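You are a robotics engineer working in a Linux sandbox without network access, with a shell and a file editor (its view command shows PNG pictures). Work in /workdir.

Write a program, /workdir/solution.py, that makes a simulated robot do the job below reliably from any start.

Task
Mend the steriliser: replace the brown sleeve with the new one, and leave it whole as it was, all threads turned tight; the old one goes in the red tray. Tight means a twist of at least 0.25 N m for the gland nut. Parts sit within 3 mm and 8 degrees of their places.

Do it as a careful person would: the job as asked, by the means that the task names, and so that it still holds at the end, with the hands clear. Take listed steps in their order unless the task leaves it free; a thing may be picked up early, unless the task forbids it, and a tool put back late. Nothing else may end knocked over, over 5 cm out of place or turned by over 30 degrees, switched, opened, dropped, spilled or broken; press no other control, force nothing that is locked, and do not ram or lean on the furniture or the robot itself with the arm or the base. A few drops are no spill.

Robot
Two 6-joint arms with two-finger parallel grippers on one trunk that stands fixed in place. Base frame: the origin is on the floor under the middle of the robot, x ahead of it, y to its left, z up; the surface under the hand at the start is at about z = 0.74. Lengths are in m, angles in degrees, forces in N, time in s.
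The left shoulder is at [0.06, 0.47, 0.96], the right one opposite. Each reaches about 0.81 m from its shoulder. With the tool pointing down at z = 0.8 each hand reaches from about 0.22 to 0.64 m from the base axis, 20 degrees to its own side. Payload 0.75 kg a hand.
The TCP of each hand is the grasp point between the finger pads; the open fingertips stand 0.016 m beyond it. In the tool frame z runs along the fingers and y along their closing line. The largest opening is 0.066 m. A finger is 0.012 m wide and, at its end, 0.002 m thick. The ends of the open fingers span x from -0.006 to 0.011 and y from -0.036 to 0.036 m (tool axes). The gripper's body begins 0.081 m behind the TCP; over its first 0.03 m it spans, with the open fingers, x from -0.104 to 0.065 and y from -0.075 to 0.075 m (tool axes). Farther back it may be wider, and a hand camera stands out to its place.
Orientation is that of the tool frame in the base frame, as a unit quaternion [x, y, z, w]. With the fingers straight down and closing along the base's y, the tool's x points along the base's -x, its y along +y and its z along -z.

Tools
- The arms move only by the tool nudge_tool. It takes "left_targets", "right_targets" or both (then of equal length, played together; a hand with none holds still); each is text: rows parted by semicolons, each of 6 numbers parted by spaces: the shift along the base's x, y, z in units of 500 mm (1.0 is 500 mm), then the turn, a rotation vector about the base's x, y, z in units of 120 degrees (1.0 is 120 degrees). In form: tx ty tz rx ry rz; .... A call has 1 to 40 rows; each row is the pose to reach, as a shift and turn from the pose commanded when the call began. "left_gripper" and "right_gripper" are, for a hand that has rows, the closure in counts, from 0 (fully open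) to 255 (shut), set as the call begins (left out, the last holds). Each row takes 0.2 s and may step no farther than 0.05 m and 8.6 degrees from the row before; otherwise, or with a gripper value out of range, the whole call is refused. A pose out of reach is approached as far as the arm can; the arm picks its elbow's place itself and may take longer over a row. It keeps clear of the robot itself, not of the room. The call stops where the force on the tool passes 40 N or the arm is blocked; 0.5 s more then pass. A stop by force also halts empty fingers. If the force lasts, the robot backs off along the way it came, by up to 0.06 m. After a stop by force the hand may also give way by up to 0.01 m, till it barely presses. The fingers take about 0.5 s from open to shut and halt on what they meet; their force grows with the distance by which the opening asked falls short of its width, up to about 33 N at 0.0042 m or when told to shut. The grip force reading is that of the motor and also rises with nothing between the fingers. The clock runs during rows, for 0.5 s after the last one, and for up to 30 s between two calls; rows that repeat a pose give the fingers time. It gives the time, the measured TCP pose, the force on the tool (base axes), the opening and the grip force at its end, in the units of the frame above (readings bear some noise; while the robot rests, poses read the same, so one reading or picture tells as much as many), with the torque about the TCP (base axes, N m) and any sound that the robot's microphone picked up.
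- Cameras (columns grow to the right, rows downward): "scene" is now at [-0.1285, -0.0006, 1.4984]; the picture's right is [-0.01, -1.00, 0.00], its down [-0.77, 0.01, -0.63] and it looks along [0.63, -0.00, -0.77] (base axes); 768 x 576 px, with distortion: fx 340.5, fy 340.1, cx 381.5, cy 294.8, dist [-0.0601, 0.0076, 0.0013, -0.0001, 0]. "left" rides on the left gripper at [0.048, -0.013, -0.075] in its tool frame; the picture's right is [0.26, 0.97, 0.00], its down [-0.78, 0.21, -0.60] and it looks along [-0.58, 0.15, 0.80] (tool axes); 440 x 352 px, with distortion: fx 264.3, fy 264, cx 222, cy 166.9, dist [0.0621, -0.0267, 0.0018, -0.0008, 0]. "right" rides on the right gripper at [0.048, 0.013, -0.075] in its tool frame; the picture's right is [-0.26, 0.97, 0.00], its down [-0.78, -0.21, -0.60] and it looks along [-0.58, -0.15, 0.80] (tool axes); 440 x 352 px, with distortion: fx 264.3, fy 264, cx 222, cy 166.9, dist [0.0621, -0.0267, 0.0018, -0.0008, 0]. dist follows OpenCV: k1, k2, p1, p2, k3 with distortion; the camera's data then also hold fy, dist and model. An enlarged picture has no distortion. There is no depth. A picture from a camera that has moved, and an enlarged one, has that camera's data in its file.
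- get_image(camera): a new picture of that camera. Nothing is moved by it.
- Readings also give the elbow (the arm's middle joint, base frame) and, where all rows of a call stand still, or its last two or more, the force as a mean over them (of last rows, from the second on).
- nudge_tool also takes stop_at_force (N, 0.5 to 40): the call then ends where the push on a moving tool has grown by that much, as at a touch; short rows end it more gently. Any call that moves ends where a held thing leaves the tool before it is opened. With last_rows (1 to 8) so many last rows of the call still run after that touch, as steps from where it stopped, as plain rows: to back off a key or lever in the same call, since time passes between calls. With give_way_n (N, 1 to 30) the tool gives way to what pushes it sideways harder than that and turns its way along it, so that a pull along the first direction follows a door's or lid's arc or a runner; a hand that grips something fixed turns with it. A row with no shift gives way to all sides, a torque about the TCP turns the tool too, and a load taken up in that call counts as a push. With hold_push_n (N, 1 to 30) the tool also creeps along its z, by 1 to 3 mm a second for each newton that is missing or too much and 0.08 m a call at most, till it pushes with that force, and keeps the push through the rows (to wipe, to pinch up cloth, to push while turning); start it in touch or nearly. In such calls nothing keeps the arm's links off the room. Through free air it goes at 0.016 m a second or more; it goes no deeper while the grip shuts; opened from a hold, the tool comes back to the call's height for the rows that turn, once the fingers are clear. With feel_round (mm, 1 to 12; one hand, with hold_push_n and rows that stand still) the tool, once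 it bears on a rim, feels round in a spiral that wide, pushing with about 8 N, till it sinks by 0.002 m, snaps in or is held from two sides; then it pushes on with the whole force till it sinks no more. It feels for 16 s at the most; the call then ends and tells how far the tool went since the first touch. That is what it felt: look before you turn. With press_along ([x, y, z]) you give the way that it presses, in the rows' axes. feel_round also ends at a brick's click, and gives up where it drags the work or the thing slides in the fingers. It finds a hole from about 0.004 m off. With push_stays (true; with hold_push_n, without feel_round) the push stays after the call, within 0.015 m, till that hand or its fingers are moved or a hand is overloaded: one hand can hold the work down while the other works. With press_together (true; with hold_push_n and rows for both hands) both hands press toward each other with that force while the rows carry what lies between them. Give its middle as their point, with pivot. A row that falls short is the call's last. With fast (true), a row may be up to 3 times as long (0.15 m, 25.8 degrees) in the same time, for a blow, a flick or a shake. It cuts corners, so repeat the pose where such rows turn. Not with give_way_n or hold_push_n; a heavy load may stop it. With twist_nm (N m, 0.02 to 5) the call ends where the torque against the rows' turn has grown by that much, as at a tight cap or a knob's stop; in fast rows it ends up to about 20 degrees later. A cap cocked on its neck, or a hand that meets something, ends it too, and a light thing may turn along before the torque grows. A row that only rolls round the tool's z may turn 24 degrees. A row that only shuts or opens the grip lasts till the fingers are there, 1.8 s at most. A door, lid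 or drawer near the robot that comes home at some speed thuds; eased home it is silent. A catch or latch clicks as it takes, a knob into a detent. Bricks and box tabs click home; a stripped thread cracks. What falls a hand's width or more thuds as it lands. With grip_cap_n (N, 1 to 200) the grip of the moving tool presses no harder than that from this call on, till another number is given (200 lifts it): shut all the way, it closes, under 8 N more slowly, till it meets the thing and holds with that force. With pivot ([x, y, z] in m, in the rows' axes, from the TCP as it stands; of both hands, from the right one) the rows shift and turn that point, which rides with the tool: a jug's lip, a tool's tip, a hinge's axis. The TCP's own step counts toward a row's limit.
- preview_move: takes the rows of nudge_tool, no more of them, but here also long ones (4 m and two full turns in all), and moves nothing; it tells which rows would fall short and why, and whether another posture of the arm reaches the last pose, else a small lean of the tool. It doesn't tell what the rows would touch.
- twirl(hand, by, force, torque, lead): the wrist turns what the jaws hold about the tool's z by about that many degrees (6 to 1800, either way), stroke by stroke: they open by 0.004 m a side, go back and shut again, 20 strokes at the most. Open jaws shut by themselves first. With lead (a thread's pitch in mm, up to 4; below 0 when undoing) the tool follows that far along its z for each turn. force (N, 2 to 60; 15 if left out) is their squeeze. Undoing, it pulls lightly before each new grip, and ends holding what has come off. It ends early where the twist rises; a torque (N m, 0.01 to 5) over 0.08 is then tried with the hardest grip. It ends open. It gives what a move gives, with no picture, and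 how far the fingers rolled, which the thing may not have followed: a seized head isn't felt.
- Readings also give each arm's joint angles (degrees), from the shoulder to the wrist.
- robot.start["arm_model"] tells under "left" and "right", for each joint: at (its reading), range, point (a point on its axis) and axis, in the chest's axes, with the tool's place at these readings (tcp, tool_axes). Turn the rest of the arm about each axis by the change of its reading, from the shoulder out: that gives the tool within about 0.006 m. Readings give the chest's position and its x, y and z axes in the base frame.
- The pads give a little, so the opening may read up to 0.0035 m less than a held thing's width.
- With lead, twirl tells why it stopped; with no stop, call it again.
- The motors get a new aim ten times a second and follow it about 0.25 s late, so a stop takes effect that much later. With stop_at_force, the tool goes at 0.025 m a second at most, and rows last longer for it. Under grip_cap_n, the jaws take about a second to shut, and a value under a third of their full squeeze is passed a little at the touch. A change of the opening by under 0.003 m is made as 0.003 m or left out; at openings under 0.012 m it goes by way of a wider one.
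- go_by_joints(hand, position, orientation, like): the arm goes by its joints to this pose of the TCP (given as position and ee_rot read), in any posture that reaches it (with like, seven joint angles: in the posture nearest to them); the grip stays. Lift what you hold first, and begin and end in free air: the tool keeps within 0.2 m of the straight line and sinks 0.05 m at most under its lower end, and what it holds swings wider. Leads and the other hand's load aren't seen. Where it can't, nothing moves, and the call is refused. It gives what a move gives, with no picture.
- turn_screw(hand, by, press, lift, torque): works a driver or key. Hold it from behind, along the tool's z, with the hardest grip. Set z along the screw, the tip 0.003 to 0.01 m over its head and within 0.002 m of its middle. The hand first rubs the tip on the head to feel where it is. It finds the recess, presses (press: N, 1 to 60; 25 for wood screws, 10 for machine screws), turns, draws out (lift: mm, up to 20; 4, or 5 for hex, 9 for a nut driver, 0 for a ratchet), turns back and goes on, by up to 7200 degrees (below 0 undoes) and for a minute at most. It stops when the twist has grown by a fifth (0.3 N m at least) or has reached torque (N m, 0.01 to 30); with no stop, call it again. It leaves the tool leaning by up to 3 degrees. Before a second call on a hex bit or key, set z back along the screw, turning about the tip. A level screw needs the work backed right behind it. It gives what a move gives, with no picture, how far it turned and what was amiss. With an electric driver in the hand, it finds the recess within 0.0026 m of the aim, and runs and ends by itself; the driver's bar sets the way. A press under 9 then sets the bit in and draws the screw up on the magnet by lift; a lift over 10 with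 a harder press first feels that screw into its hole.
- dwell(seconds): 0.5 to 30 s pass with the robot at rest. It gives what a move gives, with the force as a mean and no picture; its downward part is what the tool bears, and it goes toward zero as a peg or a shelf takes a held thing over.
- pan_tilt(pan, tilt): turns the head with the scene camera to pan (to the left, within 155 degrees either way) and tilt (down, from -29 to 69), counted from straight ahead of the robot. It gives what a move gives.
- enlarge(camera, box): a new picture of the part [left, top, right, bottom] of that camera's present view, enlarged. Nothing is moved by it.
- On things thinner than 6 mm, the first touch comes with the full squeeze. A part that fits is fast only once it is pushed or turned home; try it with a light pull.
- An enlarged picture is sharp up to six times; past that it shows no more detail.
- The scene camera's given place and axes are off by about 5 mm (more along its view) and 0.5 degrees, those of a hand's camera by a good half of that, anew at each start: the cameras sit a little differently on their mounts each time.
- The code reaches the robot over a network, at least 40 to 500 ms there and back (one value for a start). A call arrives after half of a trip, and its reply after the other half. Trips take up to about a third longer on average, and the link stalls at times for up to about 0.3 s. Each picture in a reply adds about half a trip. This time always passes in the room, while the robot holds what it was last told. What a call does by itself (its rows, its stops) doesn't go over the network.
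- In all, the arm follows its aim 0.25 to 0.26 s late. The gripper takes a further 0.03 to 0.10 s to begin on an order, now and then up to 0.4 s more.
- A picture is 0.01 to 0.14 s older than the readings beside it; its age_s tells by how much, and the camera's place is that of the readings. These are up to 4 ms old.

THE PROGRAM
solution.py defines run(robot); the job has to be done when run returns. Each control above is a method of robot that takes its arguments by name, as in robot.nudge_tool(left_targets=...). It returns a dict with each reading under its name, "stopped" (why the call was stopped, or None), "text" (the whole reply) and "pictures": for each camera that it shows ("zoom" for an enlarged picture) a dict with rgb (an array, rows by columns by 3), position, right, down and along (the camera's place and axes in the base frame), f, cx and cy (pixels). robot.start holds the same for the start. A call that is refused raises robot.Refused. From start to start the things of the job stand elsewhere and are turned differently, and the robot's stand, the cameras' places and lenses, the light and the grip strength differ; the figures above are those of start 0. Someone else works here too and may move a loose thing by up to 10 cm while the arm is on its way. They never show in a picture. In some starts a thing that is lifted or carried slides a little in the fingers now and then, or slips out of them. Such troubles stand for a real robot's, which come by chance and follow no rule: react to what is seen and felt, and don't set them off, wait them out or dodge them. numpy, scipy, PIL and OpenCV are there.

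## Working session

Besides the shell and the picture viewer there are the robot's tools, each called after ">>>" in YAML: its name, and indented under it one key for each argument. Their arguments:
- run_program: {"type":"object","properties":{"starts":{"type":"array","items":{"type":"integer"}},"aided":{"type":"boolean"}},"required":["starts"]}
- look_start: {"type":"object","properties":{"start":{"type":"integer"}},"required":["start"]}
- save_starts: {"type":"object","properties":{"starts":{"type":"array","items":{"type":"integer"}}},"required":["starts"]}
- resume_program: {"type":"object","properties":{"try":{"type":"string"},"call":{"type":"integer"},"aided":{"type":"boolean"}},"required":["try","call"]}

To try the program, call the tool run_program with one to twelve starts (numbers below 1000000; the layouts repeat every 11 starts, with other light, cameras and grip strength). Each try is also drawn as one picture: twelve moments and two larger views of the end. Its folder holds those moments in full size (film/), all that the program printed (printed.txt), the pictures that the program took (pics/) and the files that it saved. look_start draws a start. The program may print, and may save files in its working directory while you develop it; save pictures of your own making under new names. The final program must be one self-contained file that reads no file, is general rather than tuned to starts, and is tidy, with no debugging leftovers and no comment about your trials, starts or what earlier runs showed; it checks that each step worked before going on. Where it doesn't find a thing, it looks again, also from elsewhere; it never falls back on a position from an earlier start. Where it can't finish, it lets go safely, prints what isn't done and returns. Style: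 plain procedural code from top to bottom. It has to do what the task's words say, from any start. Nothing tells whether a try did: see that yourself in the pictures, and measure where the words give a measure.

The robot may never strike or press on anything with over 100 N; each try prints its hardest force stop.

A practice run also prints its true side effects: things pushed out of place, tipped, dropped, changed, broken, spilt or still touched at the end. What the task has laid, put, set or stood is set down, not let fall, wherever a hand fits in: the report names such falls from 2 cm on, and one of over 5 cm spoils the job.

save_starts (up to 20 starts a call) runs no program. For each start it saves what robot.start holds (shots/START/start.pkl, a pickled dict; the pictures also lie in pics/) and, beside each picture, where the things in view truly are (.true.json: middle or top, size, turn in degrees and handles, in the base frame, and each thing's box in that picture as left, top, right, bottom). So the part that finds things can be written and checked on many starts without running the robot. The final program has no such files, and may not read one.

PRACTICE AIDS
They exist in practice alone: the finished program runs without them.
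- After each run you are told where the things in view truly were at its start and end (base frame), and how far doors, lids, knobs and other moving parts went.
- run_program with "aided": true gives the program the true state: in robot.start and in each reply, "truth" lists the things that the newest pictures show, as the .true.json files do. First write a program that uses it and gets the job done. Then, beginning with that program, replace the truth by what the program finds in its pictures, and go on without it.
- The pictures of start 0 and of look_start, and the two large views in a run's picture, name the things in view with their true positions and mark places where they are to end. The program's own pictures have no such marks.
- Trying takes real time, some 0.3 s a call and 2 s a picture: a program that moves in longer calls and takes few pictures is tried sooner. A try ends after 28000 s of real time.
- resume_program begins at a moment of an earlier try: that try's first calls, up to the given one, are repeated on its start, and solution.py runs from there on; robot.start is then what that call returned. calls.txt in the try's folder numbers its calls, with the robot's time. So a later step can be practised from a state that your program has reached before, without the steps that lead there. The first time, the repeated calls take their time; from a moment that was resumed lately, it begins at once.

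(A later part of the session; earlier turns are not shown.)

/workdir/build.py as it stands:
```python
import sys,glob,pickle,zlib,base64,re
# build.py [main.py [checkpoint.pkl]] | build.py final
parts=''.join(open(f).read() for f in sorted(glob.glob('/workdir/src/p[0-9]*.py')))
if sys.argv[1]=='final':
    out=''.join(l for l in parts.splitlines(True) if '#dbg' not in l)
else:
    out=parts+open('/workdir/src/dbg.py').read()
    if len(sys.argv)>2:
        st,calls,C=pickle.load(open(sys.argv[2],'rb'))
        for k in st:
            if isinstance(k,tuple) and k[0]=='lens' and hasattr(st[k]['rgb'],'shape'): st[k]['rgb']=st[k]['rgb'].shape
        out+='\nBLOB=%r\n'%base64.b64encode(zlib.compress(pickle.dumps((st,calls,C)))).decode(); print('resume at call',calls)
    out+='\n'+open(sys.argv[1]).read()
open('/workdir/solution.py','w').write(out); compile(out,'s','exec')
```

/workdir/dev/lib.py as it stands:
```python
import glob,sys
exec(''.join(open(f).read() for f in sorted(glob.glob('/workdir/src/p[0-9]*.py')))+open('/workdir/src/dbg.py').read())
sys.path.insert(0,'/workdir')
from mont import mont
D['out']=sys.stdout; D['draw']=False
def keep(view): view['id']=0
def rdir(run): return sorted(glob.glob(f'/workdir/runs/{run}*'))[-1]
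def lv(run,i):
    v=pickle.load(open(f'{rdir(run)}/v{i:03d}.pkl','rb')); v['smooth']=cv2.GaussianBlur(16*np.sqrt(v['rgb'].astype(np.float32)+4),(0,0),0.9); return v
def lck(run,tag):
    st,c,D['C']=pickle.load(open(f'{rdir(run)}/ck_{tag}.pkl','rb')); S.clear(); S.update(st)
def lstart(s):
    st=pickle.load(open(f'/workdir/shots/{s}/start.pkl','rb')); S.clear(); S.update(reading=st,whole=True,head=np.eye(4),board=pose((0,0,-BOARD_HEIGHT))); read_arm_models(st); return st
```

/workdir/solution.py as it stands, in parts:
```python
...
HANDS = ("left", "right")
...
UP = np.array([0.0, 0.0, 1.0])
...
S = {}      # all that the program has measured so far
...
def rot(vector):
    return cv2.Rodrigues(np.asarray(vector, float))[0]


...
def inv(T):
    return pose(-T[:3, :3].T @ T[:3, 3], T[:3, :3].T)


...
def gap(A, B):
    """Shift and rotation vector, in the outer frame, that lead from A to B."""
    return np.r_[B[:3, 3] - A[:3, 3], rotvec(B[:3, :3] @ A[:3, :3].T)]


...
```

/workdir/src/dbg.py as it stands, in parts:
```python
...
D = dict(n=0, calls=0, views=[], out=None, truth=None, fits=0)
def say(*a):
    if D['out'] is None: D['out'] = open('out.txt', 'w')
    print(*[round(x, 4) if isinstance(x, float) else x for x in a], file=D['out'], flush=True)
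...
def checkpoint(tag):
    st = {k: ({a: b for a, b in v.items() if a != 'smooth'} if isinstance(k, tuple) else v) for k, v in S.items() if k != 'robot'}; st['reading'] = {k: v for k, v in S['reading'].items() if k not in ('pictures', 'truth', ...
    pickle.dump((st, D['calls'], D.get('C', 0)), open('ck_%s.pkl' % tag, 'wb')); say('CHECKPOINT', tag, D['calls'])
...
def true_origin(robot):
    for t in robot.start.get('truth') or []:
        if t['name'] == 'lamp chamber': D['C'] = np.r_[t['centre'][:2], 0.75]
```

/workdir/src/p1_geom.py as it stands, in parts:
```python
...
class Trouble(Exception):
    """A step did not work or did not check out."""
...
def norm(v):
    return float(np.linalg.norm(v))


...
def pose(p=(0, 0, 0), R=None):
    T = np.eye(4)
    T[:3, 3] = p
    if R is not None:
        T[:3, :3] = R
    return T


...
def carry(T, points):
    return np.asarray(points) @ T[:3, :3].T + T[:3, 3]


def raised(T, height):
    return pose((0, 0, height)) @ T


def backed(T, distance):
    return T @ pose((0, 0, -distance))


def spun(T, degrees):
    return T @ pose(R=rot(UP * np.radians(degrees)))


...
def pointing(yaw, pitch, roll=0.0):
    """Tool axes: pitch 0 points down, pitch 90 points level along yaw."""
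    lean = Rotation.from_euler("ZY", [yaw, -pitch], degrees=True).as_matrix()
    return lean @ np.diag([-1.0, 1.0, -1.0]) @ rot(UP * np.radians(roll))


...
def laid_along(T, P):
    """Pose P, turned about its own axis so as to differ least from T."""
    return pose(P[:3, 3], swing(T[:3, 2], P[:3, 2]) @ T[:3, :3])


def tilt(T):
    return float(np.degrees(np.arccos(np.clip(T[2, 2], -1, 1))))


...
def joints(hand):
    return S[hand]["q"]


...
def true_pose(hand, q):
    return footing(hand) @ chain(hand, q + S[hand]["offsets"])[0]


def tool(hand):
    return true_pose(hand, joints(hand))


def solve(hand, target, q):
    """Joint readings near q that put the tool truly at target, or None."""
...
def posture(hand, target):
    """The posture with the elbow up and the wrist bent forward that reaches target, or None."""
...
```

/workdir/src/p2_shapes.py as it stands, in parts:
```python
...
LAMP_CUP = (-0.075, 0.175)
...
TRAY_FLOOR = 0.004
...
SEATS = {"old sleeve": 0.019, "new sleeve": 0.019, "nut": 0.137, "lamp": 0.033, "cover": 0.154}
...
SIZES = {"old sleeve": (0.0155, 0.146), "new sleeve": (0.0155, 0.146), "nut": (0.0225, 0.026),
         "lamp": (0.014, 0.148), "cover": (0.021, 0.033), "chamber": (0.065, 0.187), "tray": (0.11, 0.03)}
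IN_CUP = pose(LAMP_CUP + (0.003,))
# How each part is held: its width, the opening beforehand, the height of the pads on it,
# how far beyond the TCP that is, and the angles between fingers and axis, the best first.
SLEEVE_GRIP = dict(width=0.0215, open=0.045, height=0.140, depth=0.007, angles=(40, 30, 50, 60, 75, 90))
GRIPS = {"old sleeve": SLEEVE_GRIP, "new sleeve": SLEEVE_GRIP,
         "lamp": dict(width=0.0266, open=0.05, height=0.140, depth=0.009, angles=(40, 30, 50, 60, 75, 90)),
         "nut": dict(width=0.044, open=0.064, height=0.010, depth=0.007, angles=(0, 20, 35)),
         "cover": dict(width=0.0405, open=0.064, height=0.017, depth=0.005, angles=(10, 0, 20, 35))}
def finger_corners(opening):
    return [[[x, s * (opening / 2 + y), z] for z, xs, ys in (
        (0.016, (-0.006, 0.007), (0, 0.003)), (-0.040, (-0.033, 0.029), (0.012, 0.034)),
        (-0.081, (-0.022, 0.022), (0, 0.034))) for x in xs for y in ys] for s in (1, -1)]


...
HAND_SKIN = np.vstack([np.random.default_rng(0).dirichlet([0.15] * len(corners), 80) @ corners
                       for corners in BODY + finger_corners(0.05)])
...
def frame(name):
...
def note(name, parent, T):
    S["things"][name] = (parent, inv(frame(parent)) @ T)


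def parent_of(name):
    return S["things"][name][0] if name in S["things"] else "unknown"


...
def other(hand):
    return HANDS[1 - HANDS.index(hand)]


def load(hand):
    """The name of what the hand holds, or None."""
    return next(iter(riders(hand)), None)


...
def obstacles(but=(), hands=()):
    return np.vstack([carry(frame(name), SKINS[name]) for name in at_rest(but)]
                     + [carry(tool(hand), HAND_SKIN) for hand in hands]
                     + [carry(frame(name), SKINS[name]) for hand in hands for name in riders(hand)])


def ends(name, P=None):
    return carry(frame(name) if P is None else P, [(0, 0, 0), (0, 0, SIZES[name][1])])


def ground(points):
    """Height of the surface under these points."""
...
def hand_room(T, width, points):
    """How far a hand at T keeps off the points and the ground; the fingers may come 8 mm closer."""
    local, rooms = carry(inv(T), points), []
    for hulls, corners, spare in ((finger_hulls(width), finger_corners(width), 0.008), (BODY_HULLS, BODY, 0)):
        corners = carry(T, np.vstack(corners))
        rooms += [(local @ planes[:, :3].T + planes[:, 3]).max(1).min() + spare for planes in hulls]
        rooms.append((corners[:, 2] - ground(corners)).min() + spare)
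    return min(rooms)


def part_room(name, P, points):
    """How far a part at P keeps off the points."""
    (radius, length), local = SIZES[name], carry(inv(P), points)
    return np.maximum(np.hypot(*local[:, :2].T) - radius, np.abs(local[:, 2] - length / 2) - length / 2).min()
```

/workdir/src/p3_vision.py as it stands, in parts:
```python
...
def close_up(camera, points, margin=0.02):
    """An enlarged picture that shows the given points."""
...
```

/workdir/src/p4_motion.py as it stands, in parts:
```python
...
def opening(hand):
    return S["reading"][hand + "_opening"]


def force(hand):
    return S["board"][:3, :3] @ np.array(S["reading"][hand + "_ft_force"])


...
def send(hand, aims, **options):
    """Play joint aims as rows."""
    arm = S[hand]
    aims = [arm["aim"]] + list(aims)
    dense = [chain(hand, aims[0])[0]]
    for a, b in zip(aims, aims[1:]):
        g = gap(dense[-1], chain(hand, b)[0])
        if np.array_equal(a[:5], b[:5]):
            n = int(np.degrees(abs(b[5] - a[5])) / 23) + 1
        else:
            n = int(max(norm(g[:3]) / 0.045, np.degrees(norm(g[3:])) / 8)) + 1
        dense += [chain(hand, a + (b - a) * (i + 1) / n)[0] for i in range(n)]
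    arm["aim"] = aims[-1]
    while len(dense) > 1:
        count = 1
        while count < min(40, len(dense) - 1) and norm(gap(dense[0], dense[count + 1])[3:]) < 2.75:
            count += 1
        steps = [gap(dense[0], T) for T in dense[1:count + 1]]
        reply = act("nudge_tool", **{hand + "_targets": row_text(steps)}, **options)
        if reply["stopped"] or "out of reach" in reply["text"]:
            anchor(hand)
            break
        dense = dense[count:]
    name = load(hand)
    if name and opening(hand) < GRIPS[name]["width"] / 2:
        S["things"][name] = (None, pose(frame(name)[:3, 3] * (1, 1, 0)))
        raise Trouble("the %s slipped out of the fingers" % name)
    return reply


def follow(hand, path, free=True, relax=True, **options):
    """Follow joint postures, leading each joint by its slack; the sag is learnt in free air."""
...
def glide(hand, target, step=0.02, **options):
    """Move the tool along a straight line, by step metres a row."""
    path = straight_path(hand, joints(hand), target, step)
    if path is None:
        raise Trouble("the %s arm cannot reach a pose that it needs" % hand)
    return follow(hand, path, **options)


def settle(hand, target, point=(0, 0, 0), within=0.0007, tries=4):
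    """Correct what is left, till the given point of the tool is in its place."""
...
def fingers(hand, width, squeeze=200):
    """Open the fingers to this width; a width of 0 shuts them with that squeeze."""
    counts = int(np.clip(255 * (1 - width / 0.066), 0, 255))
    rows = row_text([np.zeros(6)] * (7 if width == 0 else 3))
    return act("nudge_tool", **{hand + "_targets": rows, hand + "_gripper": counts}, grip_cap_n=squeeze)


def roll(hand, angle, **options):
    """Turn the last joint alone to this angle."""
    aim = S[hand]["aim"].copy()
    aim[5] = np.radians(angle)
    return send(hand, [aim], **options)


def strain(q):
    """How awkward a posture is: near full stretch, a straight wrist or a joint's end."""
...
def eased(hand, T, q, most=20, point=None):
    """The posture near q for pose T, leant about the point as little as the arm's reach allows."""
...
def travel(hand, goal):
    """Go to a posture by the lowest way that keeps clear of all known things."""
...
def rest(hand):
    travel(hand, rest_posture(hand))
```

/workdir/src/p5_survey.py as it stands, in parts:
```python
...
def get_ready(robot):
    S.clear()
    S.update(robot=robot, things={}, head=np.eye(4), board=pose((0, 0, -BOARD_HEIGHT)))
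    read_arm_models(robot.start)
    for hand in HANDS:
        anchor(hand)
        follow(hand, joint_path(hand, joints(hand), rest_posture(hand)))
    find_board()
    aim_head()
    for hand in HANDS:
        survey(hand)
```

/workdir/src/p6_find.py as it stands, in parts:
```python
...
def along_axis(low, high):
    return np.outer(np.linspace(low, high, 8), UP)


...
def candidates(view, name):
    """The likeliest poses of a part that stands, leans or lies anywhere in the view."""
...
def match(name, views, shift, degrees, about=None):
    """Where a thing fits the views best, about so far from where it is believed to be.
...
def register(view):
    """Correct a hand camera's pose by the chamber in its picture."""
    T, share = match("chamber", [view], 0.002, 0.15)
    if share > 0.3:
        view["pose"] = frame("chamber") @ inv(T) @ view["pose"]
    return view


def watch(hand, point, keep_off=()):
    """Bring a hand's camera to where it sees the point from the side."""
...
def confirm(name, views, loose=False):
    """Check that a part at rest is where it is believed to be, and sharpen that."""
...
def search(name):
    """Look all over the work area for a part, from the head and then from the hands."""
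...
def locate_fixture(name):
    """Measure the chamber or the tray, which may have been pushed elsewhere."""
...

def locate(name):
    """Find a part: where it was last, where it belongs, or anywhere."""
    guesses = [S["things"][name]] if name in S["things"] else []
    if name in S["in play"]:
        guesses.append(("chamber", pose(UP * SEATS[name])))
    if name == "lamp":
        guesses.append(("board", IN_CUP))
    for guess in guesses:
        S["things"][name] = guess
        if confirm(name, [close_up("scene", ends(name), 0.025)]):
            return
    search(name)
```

```bash
cd /workdir; python3 - <<'E'
p='src/p2_shapes.py'; s=open(p).read()
s=s.replace("IN_CUP = pose(LAMP_CUP + (0.003,))","IN_CUP = pose(LAMP_CUP + (0.0,))")
s=s.replace('height=0.010, depth=0.007, angles=(0, 20, 35)','height=0.0115, depth=0.006, angles=(0, 20, 35)')
s=s.replace("SLEEVE_GRIP = dict(width=0.0215, open=0.045, height=0.140","SLEEVE_GRIP = dict(width=0.0215, open=0.05, height=0.141")
s=s.replace("the fingers may come 8 mm closer","the fingers may come 12 mm closer").replace("finger_corners(width), 0.008)","finger_corners(width), 0.012)")
s=s.replace('''def parent_of(name):''','''def seat(name):
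    return frame("chamber") @ pose(UP * SEATS[name])


def mislay(name):
    """A part has left the fingers: it may have dropped into the chamber or the cup."""
    foot = frame(name)[:3, 3]
    del S["things"][name]
    for parent, P in (("chamber", seat(name)), ("board", IN_CUP)):
        if norm((foot - P[:3, 3])[:2]) < 0.025:
            note(name, parent, P)


def parent_of(name):''')
open(p,'w').write(s)
p='src/p4_motion.py'; s=open(p).read()
s=s.replace('''        S["things"][name] = (None, pose(frame(name)[:3, 3] * (1, 1, 0)))
''','''        mislay(name)
''')
open(p,'w').write(s)
p='src/p6_find.py'; s=open(p).read()
s=s[:s.index("def locate(name):")]+'''def locate(name):
    """Find a part, where it was last or else anywhere."""
    if name not in S["things"] or not confirm(name, [close_up("scene", ends(name), 0.025)]):
        search(name)
'''
open(p,'w').write(s)
p='src/p5_survey.py'; s=open(p).read()
s=s.replace('S.update(robot=robot, things={},','S.update(robot=robot, things={}, fast=set(),')
open(p,'w').write(s)
p='src/dbg.py'; s=open(p).read()
s+='''TN={'chamber':'lamp chamber','nut':'gland nut','lamp':'lamp tube','cover':'lamp cover','old sleeve':'brown sleeve','new sleeve':'new sleeve','tray':'red tray'}
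def err(name,T):
    for t in D['truth'] or []:
        if t['name']==TN[name]:
            h={'chamber':.0725,'tray':.015}.get(name,SIZES[name][1]/2)
            return 'ERR %s tilt %.1f/%s'%(((carry(T,(0,0,h))-(np.array(t['centre'])-D.get('C',0)))*1000).round(1),tilt(T),t.get('tilt'))
    return ''
'''
open(p,'w').write(s)
E
cat > src/p7_handle.py <<'E'


# ------------------------------------------------------------------- planning

BACK = 0.06     # the hand comes and goes along its fingers, from this far


def most_lean(name):
    """Short parts may lean a little while they are lifted off or lowered on."""
    return 12 if SIZES[name][1] < 0.05 else 0


def places_for(name, where):
    """Poses at which a part may be left, each with a cost, the cheapest first."""
    if where == "chamber":
        return [(0, seat(name))]
    if where == "tray":
        lying = pose((-0.073, 0, TRAY_FLOOR + 0.0113), rot((0, np.radians(88), 0)))
        return [(0, spun(frame("tray"), turn) @ lying) for turn in (0, 180)]
    if name == "lamp":
        return [(0, IN_CUP)]
    points, places = obstacles(but=[name]), []
    for x, y in product((-0.125, -0.16), np.arange(-0.12, 0.21, 0.03)):
        P = pose((x, y, 0))
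        room = part_room(name, P, points)
        if room > 0.025 and ground(P[:3, 3]) == 0:
            places.append((max(0.06 - room, 0) * 60 + abs(y) * 4, P))
    return sorted(places, key=lambda place: place[0])


def rise_for(name, P, points):
    """How far a part at P must rise to be free."""
    return next((h for h in np.arange(0.03, 0.22, 0.005) if part_room(name, raised(P, h), points) > 0.011), 0.22)


def best_stance(hand, name, places, grip):
    """The best way for a hand with this grip to take or leave a part at one of the places."""
    points, best = obstacles(but=[name]), dict(cost=np.inf)
    for place_cost, place in places:
        if place_cost + 1 > best["cost"]:
            break
        rise = rise_for(name, place, points)
        for turn in range(0, 360, 10):
            P = spun(place, turn)
            T = P @ grip
            if abs(T[2, 1]) > 0.5 or T[2, 2] > 0.1:
                continue
            q = posture(hand, T)
            cost = place_cost + strain(q) + (T[2, 1] / 0.25) ** 2 + (max(T[0, 2] * -1, 0) / 0.2) ** 2
            if cost >= best["cost"]:
                continue
            room = min(hand_room(X, GRIPS[name]["open"], points)
                       for X in (T, backed(T, BACK / 2), backed(T, BACK), raised(T, rise / 2)))
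            if room < 0.011:
                continue
            back = eased(hand, backed(T, BACK), q)
            high = eased(hand, raised(T, rise), q, most_lean(name), P[:3, 3] + UP * rise)
            cost += (strain(back) + strain(high)) / 2 + (max(0.03 - room, 0) / 0.01) ** 2
            if cost < best["cost"]:
                best = dict(cost=cost, hand=hand, grip=grip, place=P, rise=rise, back=back, high=high)
    return best


def plan(name, where):
    """The hand and grip with which a part is best taken and brought there, or None."""
    held, P, places, best = GRIPS[name], frame(name), places_for(name, where), (np.inf, None)
    screwed = name == "nut" and "chamber" in (parent_of(name), where)
    for (rank, angle), flip, hand in product(enumerate(held["angles"]), (0, 180), HANDS):
        cost = 0.5 * rank + flip / 120 + ((90 - angle) / 12) ** 2 * (15 < tilt(P) < 75)
        if cost < best[0] and not (angle == 0 and flip or angle and screwed):
            grip = backed(pose(UP * held["height"], pointing(0, angle, flip)), held["depth"])
            take = best_stance(hand, name, [(0, P)], grip)
            if cost + take["cost"] < best[0]:
                cost += take["cost"] + best_stance(hand, name, places, grip)["cost"]
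                if cost < best[0]:
                    best = (cost, take)
                    say("plan", name, where, hand, angle, flip, cost, take["cost"], np.degrees(take["high"]))  #dbg
    return best[1]


# ------------------------------------------------------------------- handling

def height(hand):
    return tool(hand)[2, 3]


def push(hand, distance):
    """Aim this far below where the hand is; upward if below 0."""
    return glide(hand, raised(tool(hand), -distance), step=0.003, free=False, relax=False)


def ease_off(hand):
    glide(hand, raised(tool(hand), 0.0005), free=False)


def glide_to(hand, q, **options):
    if q is None:
        raise Trouble("the %s arm cannot reach a pose that it needs" % hand)
    if glide(hand, true_pose(hand, q), **options)["stopped"]:
        raise Trouble("the %s hand met something" % hand)


def spot(hand, name):
    """Where the hand's own camera sees the part that it is about to take."""
    fitted = parent_of(name) == "chamber"
    view = close_up(hand, carry(frame(name), along_axis(max(SIZES[name][1] - 0.06, -0.015), SIZES[name][1])), 0.025)
    if fitted:
        T, share = match("chamber", [view], 0.002, 0.15)
        T = T @ inv(frame("chamber")) @ frame(name)
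    else:
        T, share = match(name, [view], (0.003, 0.003, 0.0015), 0.7)
    if share < 0.3:
        raise Trouble("the %s is not where it was" % name)
    return T


def shut_on(hand, name):
    fingers(hand, 0)
    if not -0.005 < opening(hand) - GRIPS[name]["width"] < 0.009:
        raise Trouble("the fingers missed the %s" % name)


def pick(name, stance):
    """Take a part and lift it free."""
    hand, grip, P = stance["hand"], stance["grip"], stance["place"]
    fingers(hand, GRIPS[name]["open"])
    travel(hand, stance["back"])
    P = laid_along(P, spot(hand, name))
    glide_to(hand, eased(hand, backed(P @ grip, 0.025), joints(hand)), step=0.01)
    P = laid_along(P, spot(hand, name))
    glide_to(hand, solve(hand, P @ grip, joints(hand)), step=0.005)
    settle(hand, P @ grip, within=0.001, tries=3)
    if name == "nut" and parent_of(name) == "chamber":
        unscrew(hand, P)
        P = tool(hand) @ inv(grip)
    else:
        shut_on(hand, name)
        P = tool(hand) @ pose((0, -(inv(tool(hand)) @ P @ pose(UP * GRIPS[name]["height"]))[1, 3], 0)) @ inv(tool(hand)) @ P
    S["fast"].discard(name)
    note(name, hand, P)
    top = stance["place"][:3, 3] + UP * stance["rise"]
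    lifted = raised(tool(hand), top[2] - P[2, 3])
    glide_to(hand, eased(hand, lifted, joints(hand), most_lean(name), top), step=0.008, free=False)


def check_hold(hand, cameras, shift=0.004, pivot=4.0):
    """Measure how the part sits in the fingers."""
    name, views = load(hand), []
    for camera in cameras:
        if camera == other(hand):
            sight_line = [carry(frame(name), UP * min(SIZES[name][1], 0.08)), carry(frame("chamber"), UP * 0.115)]
            views.append(register(close_up(camera, sight_line, 0.02)))
        else:
            views.append(close_up(camera, ends(name), 0.025))
    about = backed(tool(hand), -GRIPS[name]["depth"])
    T, share = match(name, views, (shift, 0.002, shift), (0.8, pivot, 0.8), about)
    if share > 0.3:
        note(name, hand, T)
    return share > 0.3


def carrying_to(hand, P):
    """The tool pose that puts the hand's load at P, turned as it is."""
    name = load(hand)
    return laid_along(frame(name), P) @ inv(S["things"][name][1])


def line_up(hand, P, cameras):
    """Hold the load at P, by the pictures."""
    name = load(hand)
    seen = check_hold(hand, cameras)
    for _ in range(4):
        q = eased(hand, carrying_to(hand, P), joints(hand), most_lean(name), P[:3, 3])
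        glide_to(hand, q, step=0.01)
        settle(hand, true_pose(hand, q), S["things"][name][1][:3, 3], tries=3)
        seen = check_hold(hand, cameras, 0.002, 1.5) or seen
        miss = gap(frame(name), laid_along(frame(name), P))
        say("line up", name, miss * ([1000] * 3 + [57.3] * 3))  #dbg
        if norm(miss[:2]) < 0.0012 and np.degrees(norm(miss[3:])) < 1.2 + most_lean(name):
            break
    return seen


def lower(hand, P):
    """Lower the load to P, feeling round if it catches. Tells whether it got there."""
    target = carrying_to(hand, P)
    for radius in (0, 0.002, 0.003):
        far = height(hand) - target[2, 3] > 0.035
        if radius and not far:
            turns = np.radians(np.arange(0, 361, 45))
            around = [pose((radius * np.cos(a), radius * np.sin(a), -0.003)) @ target for a in turns]
            path = [solve(hand, T, joints(hand)) for T in around + [raised(target, -0.003)]]
            if all(q is not None for q in path):
                follow(hand, [joints(hand)] + path, free=False, relax=False)
        else:
            glide(hand, target, step=0.004, free=False, relax=False, **(dict(stop_at_force=20) if far else {}))
        say("lower", (height(hand) - target[2, 3]) * 1000)  #dbg
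        if height(hand) - target[2, 3] < 0.004:
            return True
    return False


def let_go(hand, name, parent, P):
    ease_off(hand)
    note(name, parent, P)
    fingers(hand, GRIPS[name]["open"])


def put(hand, where):
    """Leave the hand's load in the chamber, in the tray or aside."""
    name = load(hand)
    check_hold(hand, ["scene", hand])
    stance = best_stance(hand, name, places_for(name, where), inv(S["things"][name][1]))
    if stance["cost"] == np.inf:
        raise Trouble("there is no way to bring the %s to its place" % name)
    P, rise, cameras = stance["place"], stance["rise"], ["scene", hand]
    travel(hand, stance["high"])
    if where == "chamber":
        lowered = carry(raised(tool(hand), -rise), HAND_SKIN)
        if watch(other(hand), carry(frame("chamber"), UP * 0.17), [lowered]):
            cameras = ["scene", other(hand)]
    if where == "chamber" or name == "lamp":
        end = raised(P, {"nut": 0.006, "cover": 0.001}.get(name, 0))
        for _ in range(3):
            line_up(hand, raised(P, rise), cameras)
            if (rise < 0.05 or lower(hand, raised(P, rise - 0.028))) and lower(hand, end):
                break
            glide_to(hand, eased(hand, carrying_to(hand, raised(P, rise)), joints(hand), most_lean(name),
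                                 P[:3, 3] + UP * rise), step=0.008, free=False)
        else:
            raise Trouble("the %s does not go in" % name)
    else:
        check_hold(hand, cameras)
        glide_to(hand, solve(hand, carrying_to(hand, raised(P, 0.012)), joints(hand)), step=0.01)
        settle(hand, carrying_to(hand, raised(P, 0.012)), within=0.002, tries=2)
        lower(hand, P)
    if (name, where) == ("cover", "chamber"):
        press_cover(hand)
    else:
        push(hand, np.clip(frame(name)[2, 3] - P[2, 3], 0, 0.004) * (name != "nut") + 0.002)
    let_go(hand, name, "chamber" if where == "chamber" else "board", laid_along(frame(name), P))
    if (name, where) == ("nut", "chamber"):
        screw_on(hand)
    glide_to(hand, eased(hand, backed(tool(hand), BACK), joints(hand), 32), step=0.012)


def press_cover(hand):
    """Press the cover till it snaps home."""
    for depth in (0.012, 0.018, 0.024, 0.03, 0.038):
        reply = push(hand, depth)
        if "snap" in reply["text"] or "click" in reply["text"] or force(hand)[2] > 33:
            S["fast"].add("cover")
            return
        if reply["stopped"]:
            return


# ---------------------------------------------------------------- the gland nut

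STROKE = 160        # the wrist turns from this angle on one side to the same on the other
PITCH = 0.002
THREAD = 0.006      # how far the nut travels on its thread


def twist(hand):
    return S["reading"][hand + "_torque"][2]


def grip_nut(hand, foot, angle):
    """Turn the open hand to this angle and take the nut whose foot is at that point."""
    roll(hand, angle)
    held = GRIPS["nut"]
    target = laid_along(tool(hand), pose(foot + UP * (held["height"] + held["depth"]), pointing(0, 0)))
    settle(hand, target, within=0.001, tries=3)
    shut_on(hand, "nut")


def unscrew(hand, P):
    """Undo the nut stroke by stroke, drawing it up lightly, till a light pull frees it."""
    foot, top = P[:3, 3].copy(), P[2, 3] - frame("nut")[2, 3] + SEATS["nut"] + THREAD
    for _ in range(9):
        grip_nut(hand, foot, -STROKE)
        push(hand, -0.003)
        roll(hand, STROKE)
        foot[2] += PITCH * 2 * STROKE / 360
        if foot[2] > top:
            foot[2], before = top, height(hand)
            push(hand, -0.007)
            say("pull", (height(hand) - before) * 1000, force(hand))  #dbg
            if height(hand) - before + 0.00035 * force(hand)[2] > 0:
                return
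        ease_off(hand)
        fingers(hand, GRIPS["nut"]["open"])
    raise Trouble("the nut does not come off")


def turn_slowly(hand, end):
    """Turn the last joint to this angle, or till the twist rises."""
    arm = S[hand]
    steps = np.linspace(arm["aim"][5], np.radians(end), int((np.degrees(arm["aim"][5]) - end) / 9) + 2)
    return send(hand, [np.r_[arm["aim"][:5], angle] for angle in steps[1:]], twist_nm=0.12)["stopped"]


def screw_on(hand):
    """Run the nut down its thread and tighten it in small steps."""
    offset = (frame("nut")[:3, 3] - seat("nut")[:3, 3]) * (1, 1, 0)
    turned = 0.0
    for _ in range(8):
        foot = seat("nut")[:3, 3] + offset + UP * max(THREAD - PITCH * turned / 360, 0)
        grip_nut(hand, foot, STROKE)
        push(hand, 0.002)
        snug = turn_slowly(hand, -STROKE)
        turned += STROKE - np.degrees(joints(hand)[5])
        twists = [twist(hand)]
        if snug and turned > 700:
            while max(twists) < 0.36 and len(twists) < 16 and joints(hand)[5] > np.radians(-167):
                roll(hand, np.degrees(S[hand]["aim"][5]) - 3)
                twists.append(twist(hand))
        say("screw", turned, twists)  #dbg
        ease_off(hand)
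        fingers(hand, GRIPS["nut"]["open"])
        if turned > 700 and max(twists) > 0.33:
            S["fast"].add("nut")
            return
E
cat > src/p8_job.py <<'E'


# -------------------------------------------------------------------- the job

STEPS = [("cover", "aside", "take the cover off"),
         ("lamp", "aside", "take the lamp out"),
         ("nut", "aside", "undo the gland nut"),
         ("old sleeve", "tray", "lay the brown sleeve in the red tray"),
         ("new sleeve", "chamber", "fit the new sleeve"),
         ("nut", "chamber", "tighten the gland nut"),
         ("lamp", "chamber", "put the lamp back"),
         ("cover", "chamber", "press the cover on")]


def arrived(name, where):
    if where == "chamber":
        home = parent_of(name) == "chamber" and norm(frame(name)[:3, 3] - seat(name)[:3, 3]) < 0.0025
        return home and (name in S["fast"] or name not in ("nut", "cover"))
    if where == "tray":
        return (np.abs(carry(inv(frame("tray")), ends(name))) < (0.1, 0.045, 0.03)).all()
    return parent_of(name) == "board"


def withdraw():
    """Take the empty hands out of the way."""
    for hand in HANDS:
        if not load(hand):
            if opening(hand) < 0.043 or S["reading"][hand + "_grip_force"] > 5:
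                ease_off(hand)
                fingers(hand, 0.066)
            rest(hand)


def bring(name, where):
    """Bring a part to its place, and look till it is seen to be there."""
    for _ in range(7):
        try:
            withdraw()
            if parent_of(name) not in HANDS:
                locate_fixture("chamber")
                if where == "tray":
                    locate_fixture("tray")
                locate(name)
                if arrived(name, where):
                    return
                stance, goal = plan(name, where), where
                if stance is None:
                    stance, goal = plan(name, "aside"), "aside"
                if stance is None:
                    raise Trouble("the %s cannot be reached" % name)
                pick(name, stance)
            put(parent_of(name), goal)
        except Trouble as trouble:
            print("Trying again:", trouble)
            say("TROUBLE", trouble)  #dbg
    raise Trouble("the %s did not get to its place" % name)


def run(robot):
    done = 0
    try:
        get_ready(robot)
        locate("new sleeve")
        for name, where, _ in STEPS:
            bring(name, where)
            done += 1
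        print("The steriliser is mended.")
    except (Trouble, robot.Refused) as trouble:
        print("Stopped:", trouble)
        print("Not done:", "; ".join(step[2] for step in STEPS[done:]))
E
cat > dev/m21.py <<'E'
def run(robot):
    true_origin(robot); D['draw']=False
    get_ready(robot); checkpoint('ready')
    locate('new sleeve'); checkpoint('s0')
    for i,(name,where,_) in enumerate(STEPS):
        say('=====',name,where); bring(name,where); checkpoint('s%d'%(i+1))
E
cat > dev/t15.py <<'E'
exec(open('/workdir/dev/lib.py').read())
import time
for s in map(int,sys.argv[1:]):
    run='027_start%d'%s; lck(run,'ready'); v=lv(run,47); S['fast']=set()
    P=candidates(v,'new sleeve')[0]; note('new sleeve','board',P); print('=== layout',s%11,P[:3,3])
    say_=say; out=[]
    for name,where,_ in STEPS:
        t0=time.time(); say=lambda *a: out.append(a); st=plan(name,where); say=say_
        if st is None: print('NO PLAN',name,where); continue
        h=st['hand']; b=best_stance(h,name,places_for(name,where),st['grip'])
        print(*out[-1][1:6],'cost %.1f %.1f'%(st['cost'],b['cost']),np.degrees(st['high']).round(),np.degrees(b['high']).round(),b['place'][:3,3],'rise',round(st['rise'],3),round(b['rise'],3),'%.1fs'%(time.time()-t0))
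        note(name,'chamber' if where=='chamber' else 'board',b['place'])
E
python3 dev/t15.py 11 12 13 2>&1 | grep -v ^cand
```

```text
 [-12.32 150.71   0.    19.6 ]
 [-15.44 150.23  14.38  12.17]
 [-12.39 150.46  21.77  10.53]]
=== layout 0 [-0.01  0.15  0.  ]
cover aside right 10 0 cost 0.7 1.7 [47. 40. 48.  5. 84. -2.] [62. 32. 96.  4. 44.  3.] [-0.16  0.    0.  ] rise 0.04 0.03 14.3s
lamp aside right 40 0 cost 1.4 0.0 [ 55.  20.  68. -21.  61.  42.] [62. 41. 52.  1. 48.  5.] [-0.07  0.17  0.  ] rise 0.145 0.075 1.2s
nut aside right 0 0 cost 0.8 3.9 [47. 47. 39.  4. 92. -2.] [ 66.  54.  54.   4.  74. -14.] [-0.16  0.09  0.  ] rise 0.04 0.03 3.4s
old sleeve tray right 90 0 cost 3.2 1.7 [ 68.  42.  65. -86.  90. 107.] [28. 35. 88.  3. 57. 29.] [-0.1  -0.19  0.02] rise 0.14 0.03 3.4s
new sleeve chamber right 40 0 cost 0.5 1.6 [55. 45. 46. 10. 50. -9.] [ 55.  20.  72. -22.  58.  44.] [0.   0.   0.02] rise 0.075 0.14 2.4s
nut chamber right 0 0 cost 2.7 0.8 [ 66.  54.  54.   4.  74. -14.] [47. 47. 39.  4. 92. -2.] [0.   0.   0.14] rise 0.03 0.04 1.4s
lamp chamber right 40 0 cost 0.0 1.4 [62. 41. 52.  1. 48.  5.] [ 55.  20.  68. -21.  61.  42.] [0.   0.   0.03] rise 0.075 0.145 1.3s
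cover chamber right 10 0 cost 1.7 0.7 [62. 32. 96.  4. 44.  3.] [47. 40. 48.  5. 84. -2.] [0.   0.   0.15] rise 0.03 0.04 3.4s
 [ 184.5    44.58   36.59  351.88]
 [-112.07  153.     43.03  209.82]
 [-112.52  151.79   42.38  212.29]]
=== layout 1 [ 0.11  0.05 -0.  ]
cover aside left 0 0 cost 0.7 1.4 [46. 26. 70.  3. 84. -4.] [ 64.  24. 109.   3.  47.   3.] [-0.16  0.    0.  ] rise 0.04 0.03 13.6s
lamp aside left 30 0 cost 1.0 0.7 [51.  5. 86. -9. 62. 24.] [ 50. -19. 132. -27.  52.  65.] [-0.07  0.17  0.  ] rise 0.145 0.075 2.1s
nut aside left 0 0 cost 0.2 3.9 [46. 27. 73.  3. 80. -4.] [ 54.  11. 133.   3.  36.  43.] [-0.16  0.12  0.  ] rise 0.04 0.03 3.4s
old sleeve tray right 50 0 cost 1.6 4.3 [ 53.  41.  42.  31.  60. -47.] [ 76.  32. 107. -59.  48. -63.] [ 0.04 -0.19  0.02] rise 0.14 0.03 3.1s
new sleeve chamber left 75 0 cost 0.4 2.6 [ 36.  38.  72. -26.  45.  47.] [ 69.  35.  67. -67. 106. 107.] [0.   0.   0.02] rise 0.03 0.14 0.9s
nut chamber left 0 0 cost 3.4 0.2 [ 54.  11. 133.   3.  36.  43.] [46. 27. 73.  3. 80. -4.] [0.   0.   0.14] rise 0.03 0.04 0.4s
lamp chamber left 30 0 cost 0.7 1.1 [ 50. -19. 132. -27.  52.  65.] [51.  5. 86. -9. 62. 24.] [0.   0.   0.03] rise 0.075 0.145 1.5s
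cover chamber left 0 0 cost 1.4 0.7 [ 64.  24. 109.   3.  47.   3.] [46. 26. 70.  3. 84. -4.] [0.   0.   0.15] rise 0.03 0.04 2.1s
 [112.37 111.26   0.    99.95]
 [114.07 112.64   0.    98.8 ]
 [137.64 119.6   37.92 200.08]]
=== layout 2 [ 0.11  0.11 -0.01]
cover aside left 0 0 cost 0.7 1.4 [39. 29. 67. -1. 87. -0.] [ 55.  23. 111.  -0.  47.   5.] [-0.16  0.    0.  ] rise 0.04 0.03 12.0s
lamp aside left 30 0 cost 0.9 0.7 [ 37.   6.  84.   7.  63. -15.] [ 38. -14. 128. -30.  52.  64.] [-0.07  0.17  0.  ] rise 0.145 0.075 1.8s
nut aside left 0 0 cost 0.2 3.6 [39. 29. 70. -1. 83. -0.] [ 41.  12. 132.  -0.  38.  31.] [-0.16  0.12  0.  ] rise 0.04 0.03 3.5s
old sleeve tray left 60 0 cost 2.5 3.5 [ 59.  36.  57. -58. 108. 103.] [ 70.  50.  64. -31.  62. -95.] [ 0.04 -0.2   0.02] rise 0.14 0.03 2.9s
new sleeve chamber left 30 0 cost 0.2 1.3 [ 18.  22.  94.  17.  40. -33.] [ 37.   7.  87.   7.  59. -16.] [0.   0.   0.02] rise 0.03 0.14 1.4s
nut chamber left 0 0 cost 3.1 0.2 [ 41.  12. 132.  -0.  38.  31.] [39. 29. 70. -1. 83. -0.] [0.   0.   0.14] rise 0.03 0.04 0.4s
lamp chamber left 30 0 cost 0.7 1.0 [ 38. -14. 128. -30.  52.  64.] [39.  6. 85. -0. 62. -1.] [0.   0.   0.03] rise 0.075 0.145 1.7s
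cover chamber left 0 0 cost 1.4 0.7 [ 55.  23. 111.  -0.  47.   5.] [39. 29. 67. -1. 87. -0.] [0.   0.   0.15] rise 0.03 0.04 1.7s
```

```bash
cd /workdir; python3 build.py dev/m21.py
```

```text
(no output)
```

>>> run_program:
  starts: [22,23,24,31]
  aided: true

```text
start 22: the program crashed; ended at 433 s after 244 calls; force stops 0; side effects: uv chamber was pushed out of place; picture: runs/028_start22/film.png
truly, at the start (base frame, m): new sleeve middle [0.421, 0.11, 0.823], turned -56.0 degrees; gland nut middle [0.436, -0.04, 0.9], turned -90.0 degrees; lamp cover middle [0.436, -0.04, 0.921], turned -90.0 degrees; scrap top [0.406, -0.235, 0.754], turned -90.0 degrees; red tray middle [0.406, -0.235, 0.765], turned -90.0 degrees; lamp chamber middle [0.436, -0.04, 0.822], turned -90.0 degrees; beige work board middle [0.391, -0.04, 0.775], turned -90.0 degrees; blue water sample middle [0.396, -0.395, 0.754], turned -178.0 degrees; brown sample box left front ear middle [0.309, -0.482, 0.741], turned to -0.0 degrees (shut 90.0, open 0.0)
truly, at the end (base frame, m): new sleeve middle [0.42, 0.11, 0.823], turned -56.0 degrees; lamp tube middle [0.36, 0.135, 0.824], turned -63.0 degrees; gland nut middle [0.562, -0.204, 0.898], turned -7.0 degrees; lamp cover middle [0.274, -0.041, 0.766], turned -70.0 degrees; brown sleeve middle [0.554, -0.204, 0.841], turned 10.0 degrees; scrap top [0.346, -0.274, 0.754], turned -108.0 degrees; brown sample box left front ear middle [0.309, -0.482, 0.741], turned to -0.0 degrees (shut 90.0, open 0.0); blue water sample middle [0.396, -0.395, 0.754], turned -178.0 degrees; brown sample box left side middle [0.399, -0.482, 0.741], turned to 0.0 degrees (shut 90.0, open 0.0); red tray middle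 [0.346, -0.274, 0.765], turned -108.0 degrees; brown sample box wall top middle [0.286, -0.585, 0.741], turned to -0.0 degrees (shut 90.0, open 0.0); brown sample box inner wall middle [0.262, -0.585, 0.741], turned to 0.0 degrees (shut 90.0, open 0.0); brown sample box front wall middle [0.311, -0.585, 0.741], turned to -0.0 degrees (shut 90.0, open 0.0); brown sample box middle [0.399, -0.585, 0.741], turned -90.0 degrees; brown sample box left back ear middle [0.487, -0.482, 0.741], turned to 0.0 degrees (shut 90.0, open 0.0); brown sample box right front ear middle [0.309, -0.688, 0.741], turned to -0.0 degrees (shut 90.0, open 0.0)
truly, parts that move: brown sample box left front ear turns from 90 (shut) to 0 (open) degrees: -0 at the start, -0 to -0 on the way, -0 at the end; brown sample box left side turns from 90 (shut) to 0 (open) degrees: 0 at the start, 0 to 0 on the way, 0 at the end; brown sample box inner wall turns from 90 (shut) to 0 (open) degrees: 0 at the start, 0 to 0 on the way, 0 at the end; brown sample box wall top turns from 90 (shut) to 0 (open) degrees: -0 at the start, -0 to -0 on the way, -0 at the end; brown sample box front wall turns from 90 (shut) to 0 (open) degrees: -0 at the start, -0 to -0 on the way, -0 at the end; brown sample box left back ear turns from 90 (shut) to 0 (open) degrees: 0 at the start, 0 to 0 on the way, 0 at the end; brown sample box right front ear turns from 90 (shut) to 0 (open) degrees: -0 at the start, -0 to -0 on the way, -0 at the end; brown sample box back wall turns from 90 (shut) to 0 (open) degrees: -0 at the start, -0 to -0 on the way, -0 at the end
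Trying again: the fingers missed the nut
Trying again: the fingers missed the nut
Trying again: the fingers missed the nut
Trying again: the chamber was not found
Trying again: the chamber was not found
Trying again: the chamber was not found
Trying again: the chamber was not found
Traceback (most recent call last):
  File "solution.py", line 1724, in run
    say('=====',name,where); bring(name,where); checkpoint('s%d'%(i+1))
                             ~~~~~^^^^^^^^^^^^
  File "solution.py", line 1648, in bring
    raise Trouble("the %s did not get to its place" % name)
<run_path>.Trouble: the nut did not get to its place

start 23: the program crashed; ended at 410 s after 205 calls; force stops 0; side effects: uv sleeve old is still touched; picture: runs/028_start23/film.png
truly, at the start (base frame, m): new sleeve middle [0.548, 0.157, 0.794], turned 67.0 degrees; gland nut middle [0.386, 0.11, 0.9], turned -90.0 degrees; lamp cover middle [0.386, 0.11, 0.921], turned -90.0 degrees; scrap top [0.356, -0.085, 0.754], turned -90.0 degrees; lamp chamber middle [0.386, 0.11, 0.822], turned -90.0 degrees; red tray middle [0.356, -0.085, 0.765], turned -90.0 degrees; beige work board middle [0.341, 0.11, 0.775], turned -90.0 degrees; blue water sample middle [0.347, -0.245, 0.754], turned -178.0 degrees; steriliser leaflet middle [0.664, 0.082, 0.873], turned -82.0 degrees
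truly, at the end (base frame, m): new sleeve middle [0.548, 0.157, 0.794], turned 67.0 degrees; lamp tube middle [0.311, 0.285, 0.824], turned -63.0 degrees; gland nut middle [0.227, 0.229, 0.763], turned -18.0 degrees; lamp cover middle [0.229, 0.108, 0.766], turned -111.0 degrees; brown sleeve middle [0.355, -0.077, 0.817], turned 89.0 degrees; scrap top [0.356, -0.085, 0.754], turned -90.0 degrees; red tray middle [0.356, -0.085, 0.765], turned -90.0 degrees; blue water sample middle [0.347, -0.245, 0.754], turned -178.0 degrees; lamp chamber middle [0.383, 0.109, 0.822], turned -81.0 degrees; beige work board middle [0.341, 0.11, 0.775], turned -90.0 degrees; brown sample box left front ear middle [0.259, -0.332, 0.741], turned to -0.0 degrees (shut 90.0, open 0.0); brown sample box left side middle [0.349, -0.332, 0.741], turned to 0.0 degrees (shut 90.0, open 0.0); brown sample box left back ear middle [0.437, -0.332, 0.741], turned to 0.0 degrees (shut 90.0, open 0.0); brown sample box left lid wing middle [0.523, -0.342, 0.741], turned to 0.0 degrees (shut 90.0, open 0.0); brown sample box front wall middle [0.261, -0.435, 0.741], turned to -0.0 degrees (shut 90.0, open 0.0); brown sample box wall top middle [0.236, -0.435, 0.741], turned to -0.0 degrees (shut 90.0, open 0.0)
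truly, parts that move: brown sample box left front ear turns from 90 (shut) to 0 (open) degrees: -0 at the start, -0 to -0 on the way, -0 at the end; brown sample box front wall turns from 90 (shut) to 0 (open) degrees: -0 at the start, -0 to -0 on the way, -0 at the end; brown sample box wall top turns from 90 (shut) to 0 (open) degrees: -0 at the start, -0 to -0 on the way, -0 at the end; brown sample box inner wall turns from 90 (shut) to 0 (open) degrees: 0 at the start, 0 to 0 on the way, 0 at the end; brown sample box right front ear turns from 90 (shut) to 0 (open) degrees: -0 at the start, -0 to -0 on the way, -0 at the end; brown sample box right side turns from 90 (shut) to 0 (open) degrees: 0 at the start, 0 to 0 on the way, 0 at the end; brown sample box left side turns from 90 (shut) to 0 (open) degrees: 0 at the start, 0 to 0 on the way, 0 at the end; brown sample box back wall turns from 90 (shut) to 0 (open) degrees: -0 at the start, -0 to -0 on the way, -0 at the end
Traceback (most recent call last):
  File "solution.py", line 1724, in run
    say('=====',name,where); bring(name,where); checkpoint('s%d'%(i+1))
                             ~~~~~^^^^^^^^^^^^
  File "solution.py", line 1644, in bring
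    put(parent_of(name), goal)
    ~~~^^^^^^^^^^^^^^^^^^^^^^^
  File "solution.py", line 1503, in put
    settle(hand, carrying_to(hand, raised(P, 0.012)), within=0.002, tries=2)
    ~~~~~~^^^^^^^^^^^^^^^^^^^^^^^^^^^^^^^^^^^^^^^^^^^^^^^^^^^^^^^^^^^^^^^^^^
  File "solution.py", line 781, in settle
    glide(hand, target)
    ~~~~~^^^^^^^^^^^^^^
  File "solution.py", line 770, in glide
    return follow(hand, path, **options)
  File "solution.py", line 742, in follow
    reply = send(hand, aims + [aims[-1]] + [aims[-1] - ease] * relax, **options)
  File "solution.py", line 719, in send
    anchor(hand)
    ~~~~~~^^^^^^
  File "solution.py", line 694, in anchor
    return act("go_by_joints", hand=hand, position=T[:3, 3].tolist(),
  File "solution.py", line 671, in act
    reply = getattr(S["robot"], control)(**arguments)
Refused: it found no way there; nothing moved

start 24: the program ran to its end; ended at 754 s after 388 calls; force stops 0; side effects: none; picture: runs/028_start24/film.png
truly, at the start (base frame, m): new sleeve middle [0.538, 0.267, 0.823], turned 131.0 degrees; gland nut middle [0.436, 0.16, 0.9], turned -90.0 degrees; lamp cover middle [0.436, 0.16, 0.921], turned -90.0 degrees; scrap top [0.406, -0.035, 0.754], turned -90.0 degrees; red tray middle [0.406, -0.035, 0.765], turned -90.0 degrees; lamp chamber middle [0.436, 0.16, 0.822], turned -90.0 degrees; blue water sample middle [0.396, -0.195, 0.754], turned -178.0 degrees; beige work board middle [0.391, 0.16, 0.775], turned -90.0 degrees; brown sample box left front ear middle [0.309, -0.282, 0.741], turned to -0.0 degrees (shut 90.0, open 0.0); brown sample box left side middle [0.399, -0.282, 0.741], turned to 0.0 degrees (shut 90.0, open 0.0)
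truly, at the end (base frame, m): new sleeve middle [0.437, 0.16, 0.842], turned 137.0 degrees; gland nut middle [0.437, 0.16, 0.9], turned 17.0 degrees; lamp cover middle [0.437, 0.16, 0.921], turned -132.0 degrees; brown sleeve middle [0.407, -0.041, 0.768], turned 87.0 degrees; scrap top [0.406, -0.036, 0.754], turned -90.0 degrees; brown sample box wall top middle [0.286, -0.385, 0.741], turned to -0.0 degrees (shut 90.0, open 0.0); brown sample box inner wall middle [0.262, -0.385, 0.741], turned to 0.0 degrees (shut 90.0, open 0.0); brown sample box right front ear middle [0.309, -0.488, 0.741], turned to -0.0 degrees (shut 90.0, open 0.0); brown sample box front wall middle [0.311, -0.385, 0.741], turned to -0.0 degrees (shut 90.0, open 0.0); red water sample middle [0.336, -0.585, 0.754], turned 174.0 degrees; brown sample box right side middle [0.399, -0.488, 0.741], turned to 0.0 degrees (shut 90.0, open 0.0); brown sample box middle [0.399, -0.385, 0.741], turned -90.0 degrees; brown sample box left front ear middle [0.309, -0.282, 0.741], turned to -0.0 degrees (shut 90.0, open 0.0); brown sample box left side middle [0.399, -0.282, 0.741], turned to 0.0 degrees (shut 90.0, open 0.0); brown sample box right back ear middle [0.487, -0.488, 0.741], turned to 0.0 degrees (shut 90.0, open 0.0); brown sample box back wall middle [0.488, -0.385, 0.741], turned to -0.0 degrees (shut 90.0, open 0.0)
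truly, parts that move: brown sample box left front ear turns from 90 (shut) to 0 (open) degrees: -0 at the start, -0 to -0 on the way, -0 at the end; brown sample box left side turns from 90 (shut) to 0 (open) degrees: 0 at the start, 0 to 0 on the way, 0 at the end; brown sample box inner wall turns from 90 (shut) to 0 (open) degrees: 0 at the start, 0 to 0 on the way, 0 at the end; brown sample box wall top turns from 90 (shut) to 0 (open) degrees: -0 at the start, -0 to -0 on the way, -0 at the end; brown sample box right front ear turns from 90 (shut) to 0 (open) degrees: -0 at the start, -0 to -0 on the way, -0 at the end; brown sample box front wall turns from 90 (shut) to 0 (open) degrees: -0 at the start, -0 to -0 on the way, -0 at the end; brown sample box right side turns from 90 (shut) to 0 (open) degrees: 0 at the start, 0 to 0 on the way, 0 at the end; brown sample box right back ear turns from 90 (shut) to 0 (open) degrees: 0 at the start, 0 to 0 on the way, 0 at the end

start 31: the program crashed; ended at 172 s after 75 calls; force stops 0; side effects: uv cover is still touched; picture: runs/028_start31/film.png
truly, at the start (base frame, m): new sleeve middle [0.3, -0.035, 0.823], turned -90.0 degrees; gland nut middle [0.386, 0.01, 0.9], turned -90.0 degrees; lamp cover middle [0.386, 0.01, 0.921], turned -90.0 degrees; scrap top [0.356, -0.185, 0.754], turned -90.0 degrees; lamp chamber middle [0.386, 0.01, 0.822], turned -90.0 degrees; beige work board middle [0.341, 0.01, 0.775], turned -90.0 degrees; red tray middle [0.356, -0.185, 0.765], turned -90.0 degrees; steriliser leaflet middle [0.641, 0.082, 0.873], turned -100.0 degrees; blue water sample middle [0.346, -0.345, 0.754], turned -178.0 degrees
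truly, at the end (base frame, m): new sleeve middle [0.3, -0.035, 0.823], turned -90.0 degrees; lamp tube middle [0.386, 0.01, 0.857], turned -90.0 degrees; gland nut middle [0.386, 0.01, 0.9], turned -90.0 degrees; lamp cover middle [0.228, 0.047, 0.797], turned -100.0 degrees; scrap top [0.356, -0.185, 0.754], turned -90.0 degrees; beige work board middle [0.341, 0.01, 0.775], turned -90.0 degrees; lamp chamber middle [0.386, 0.01, 0.822], turned -90.0 degrees; red tray middle [0.356, -0.185, 0.765], turned -90.0 degrees; steriliser leaflet middle [0.641, 0.082, 0.873], turned -100.0 degrees; blue water sample middle [0.346, -0.345, 0.754], turned -178.0 degrees
truly, parts that move: brown sample box left front ear turns from 90 (shut) to 0 (open) degrees: -0 at the start, -0 to -0 on the way, -0 at the end; brown sample box left side turns from 90 (shut) to 0 (open) degrees: 0 at the start, 0 to 0 on the way, 0 at the end; brown sample box front wall turns from 90 (shut) to 0 (open) degrees: -0 at the start, -0 to -0 on the way, -0 at the end; brown sample box wall top turns from 90 (shut) to 0 (open) degrees: -0 at the start, -0 to -0 on the way, -0 at the end; brown sample box inner wall turns from 90 (shut) to 0 (open) degrees: 0 at the start, 0 to 0 on the way, 0 at the end; brown sample box left back ear turns from 90 (shut) to 0 (open) degrees: 0 at the start, 0 to 0 on the way, 0 at the end; brown sample box back wall turns from 90 (shut) to 0 (open) degrees: -0 at the start, -0 to -0 on the way, -0 at the end; brown sample box right front ear turns from 90 (shut) to 0 (open) degrees: -0 at the start, -0 to -0 on the way, -0 at the end
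Traceback (most recent call last):
  File "solution.py", line 1724, in run
    say('=====',name,where); bring(name,where); checkpoint('s%d'%(i+1))
                             ~~~~~^^^^^^^^^^^^
  File "solution.py", line 1644, in bring
    put(parent_of(name), goal)
    ~~~^^^^^^^^^^^^^^^^^^^^^^^
  File "solution.py", line 1504, in put
    lower(hand, P)
    ~~~~~^^^^^^^^^
  File "solution.py", line 1464, in lower
    glide(hand, target, step=0.004, free=False, relax=False, **(dict(stop_at_force=20) if far else {}))
    ~~~~~^^^^^^^^^^^^^^^^^^^^^^^^^^^^^^^^^^^^^^^^^^^^^^^^^^^^^^^^^^^^^^^^^^^^^^^^^^^^^^^^^^^^^^^^^^^^^^
  File "solution.py", line 770, in glide
    return follow(hand, path, **options)
  File "solution.py", line 742, in follow
    reply = send(hand, aims + [aims[-1]] + [aims[-1] - ease] * relax, **options)
  File "solution.py", line 719, in send
    anchor(hand)
    ~~~~~~^^^^^^
  File "solution.py", line 694, in anchor
    return act("go_by_joints", hand=hand, position=T[:3, 3].tolist(),
  File "solution.py", line 671, in act
    reply = getattr(S["robot"], control)(**arguments)
Refused: it found no way there; nothing moved
```

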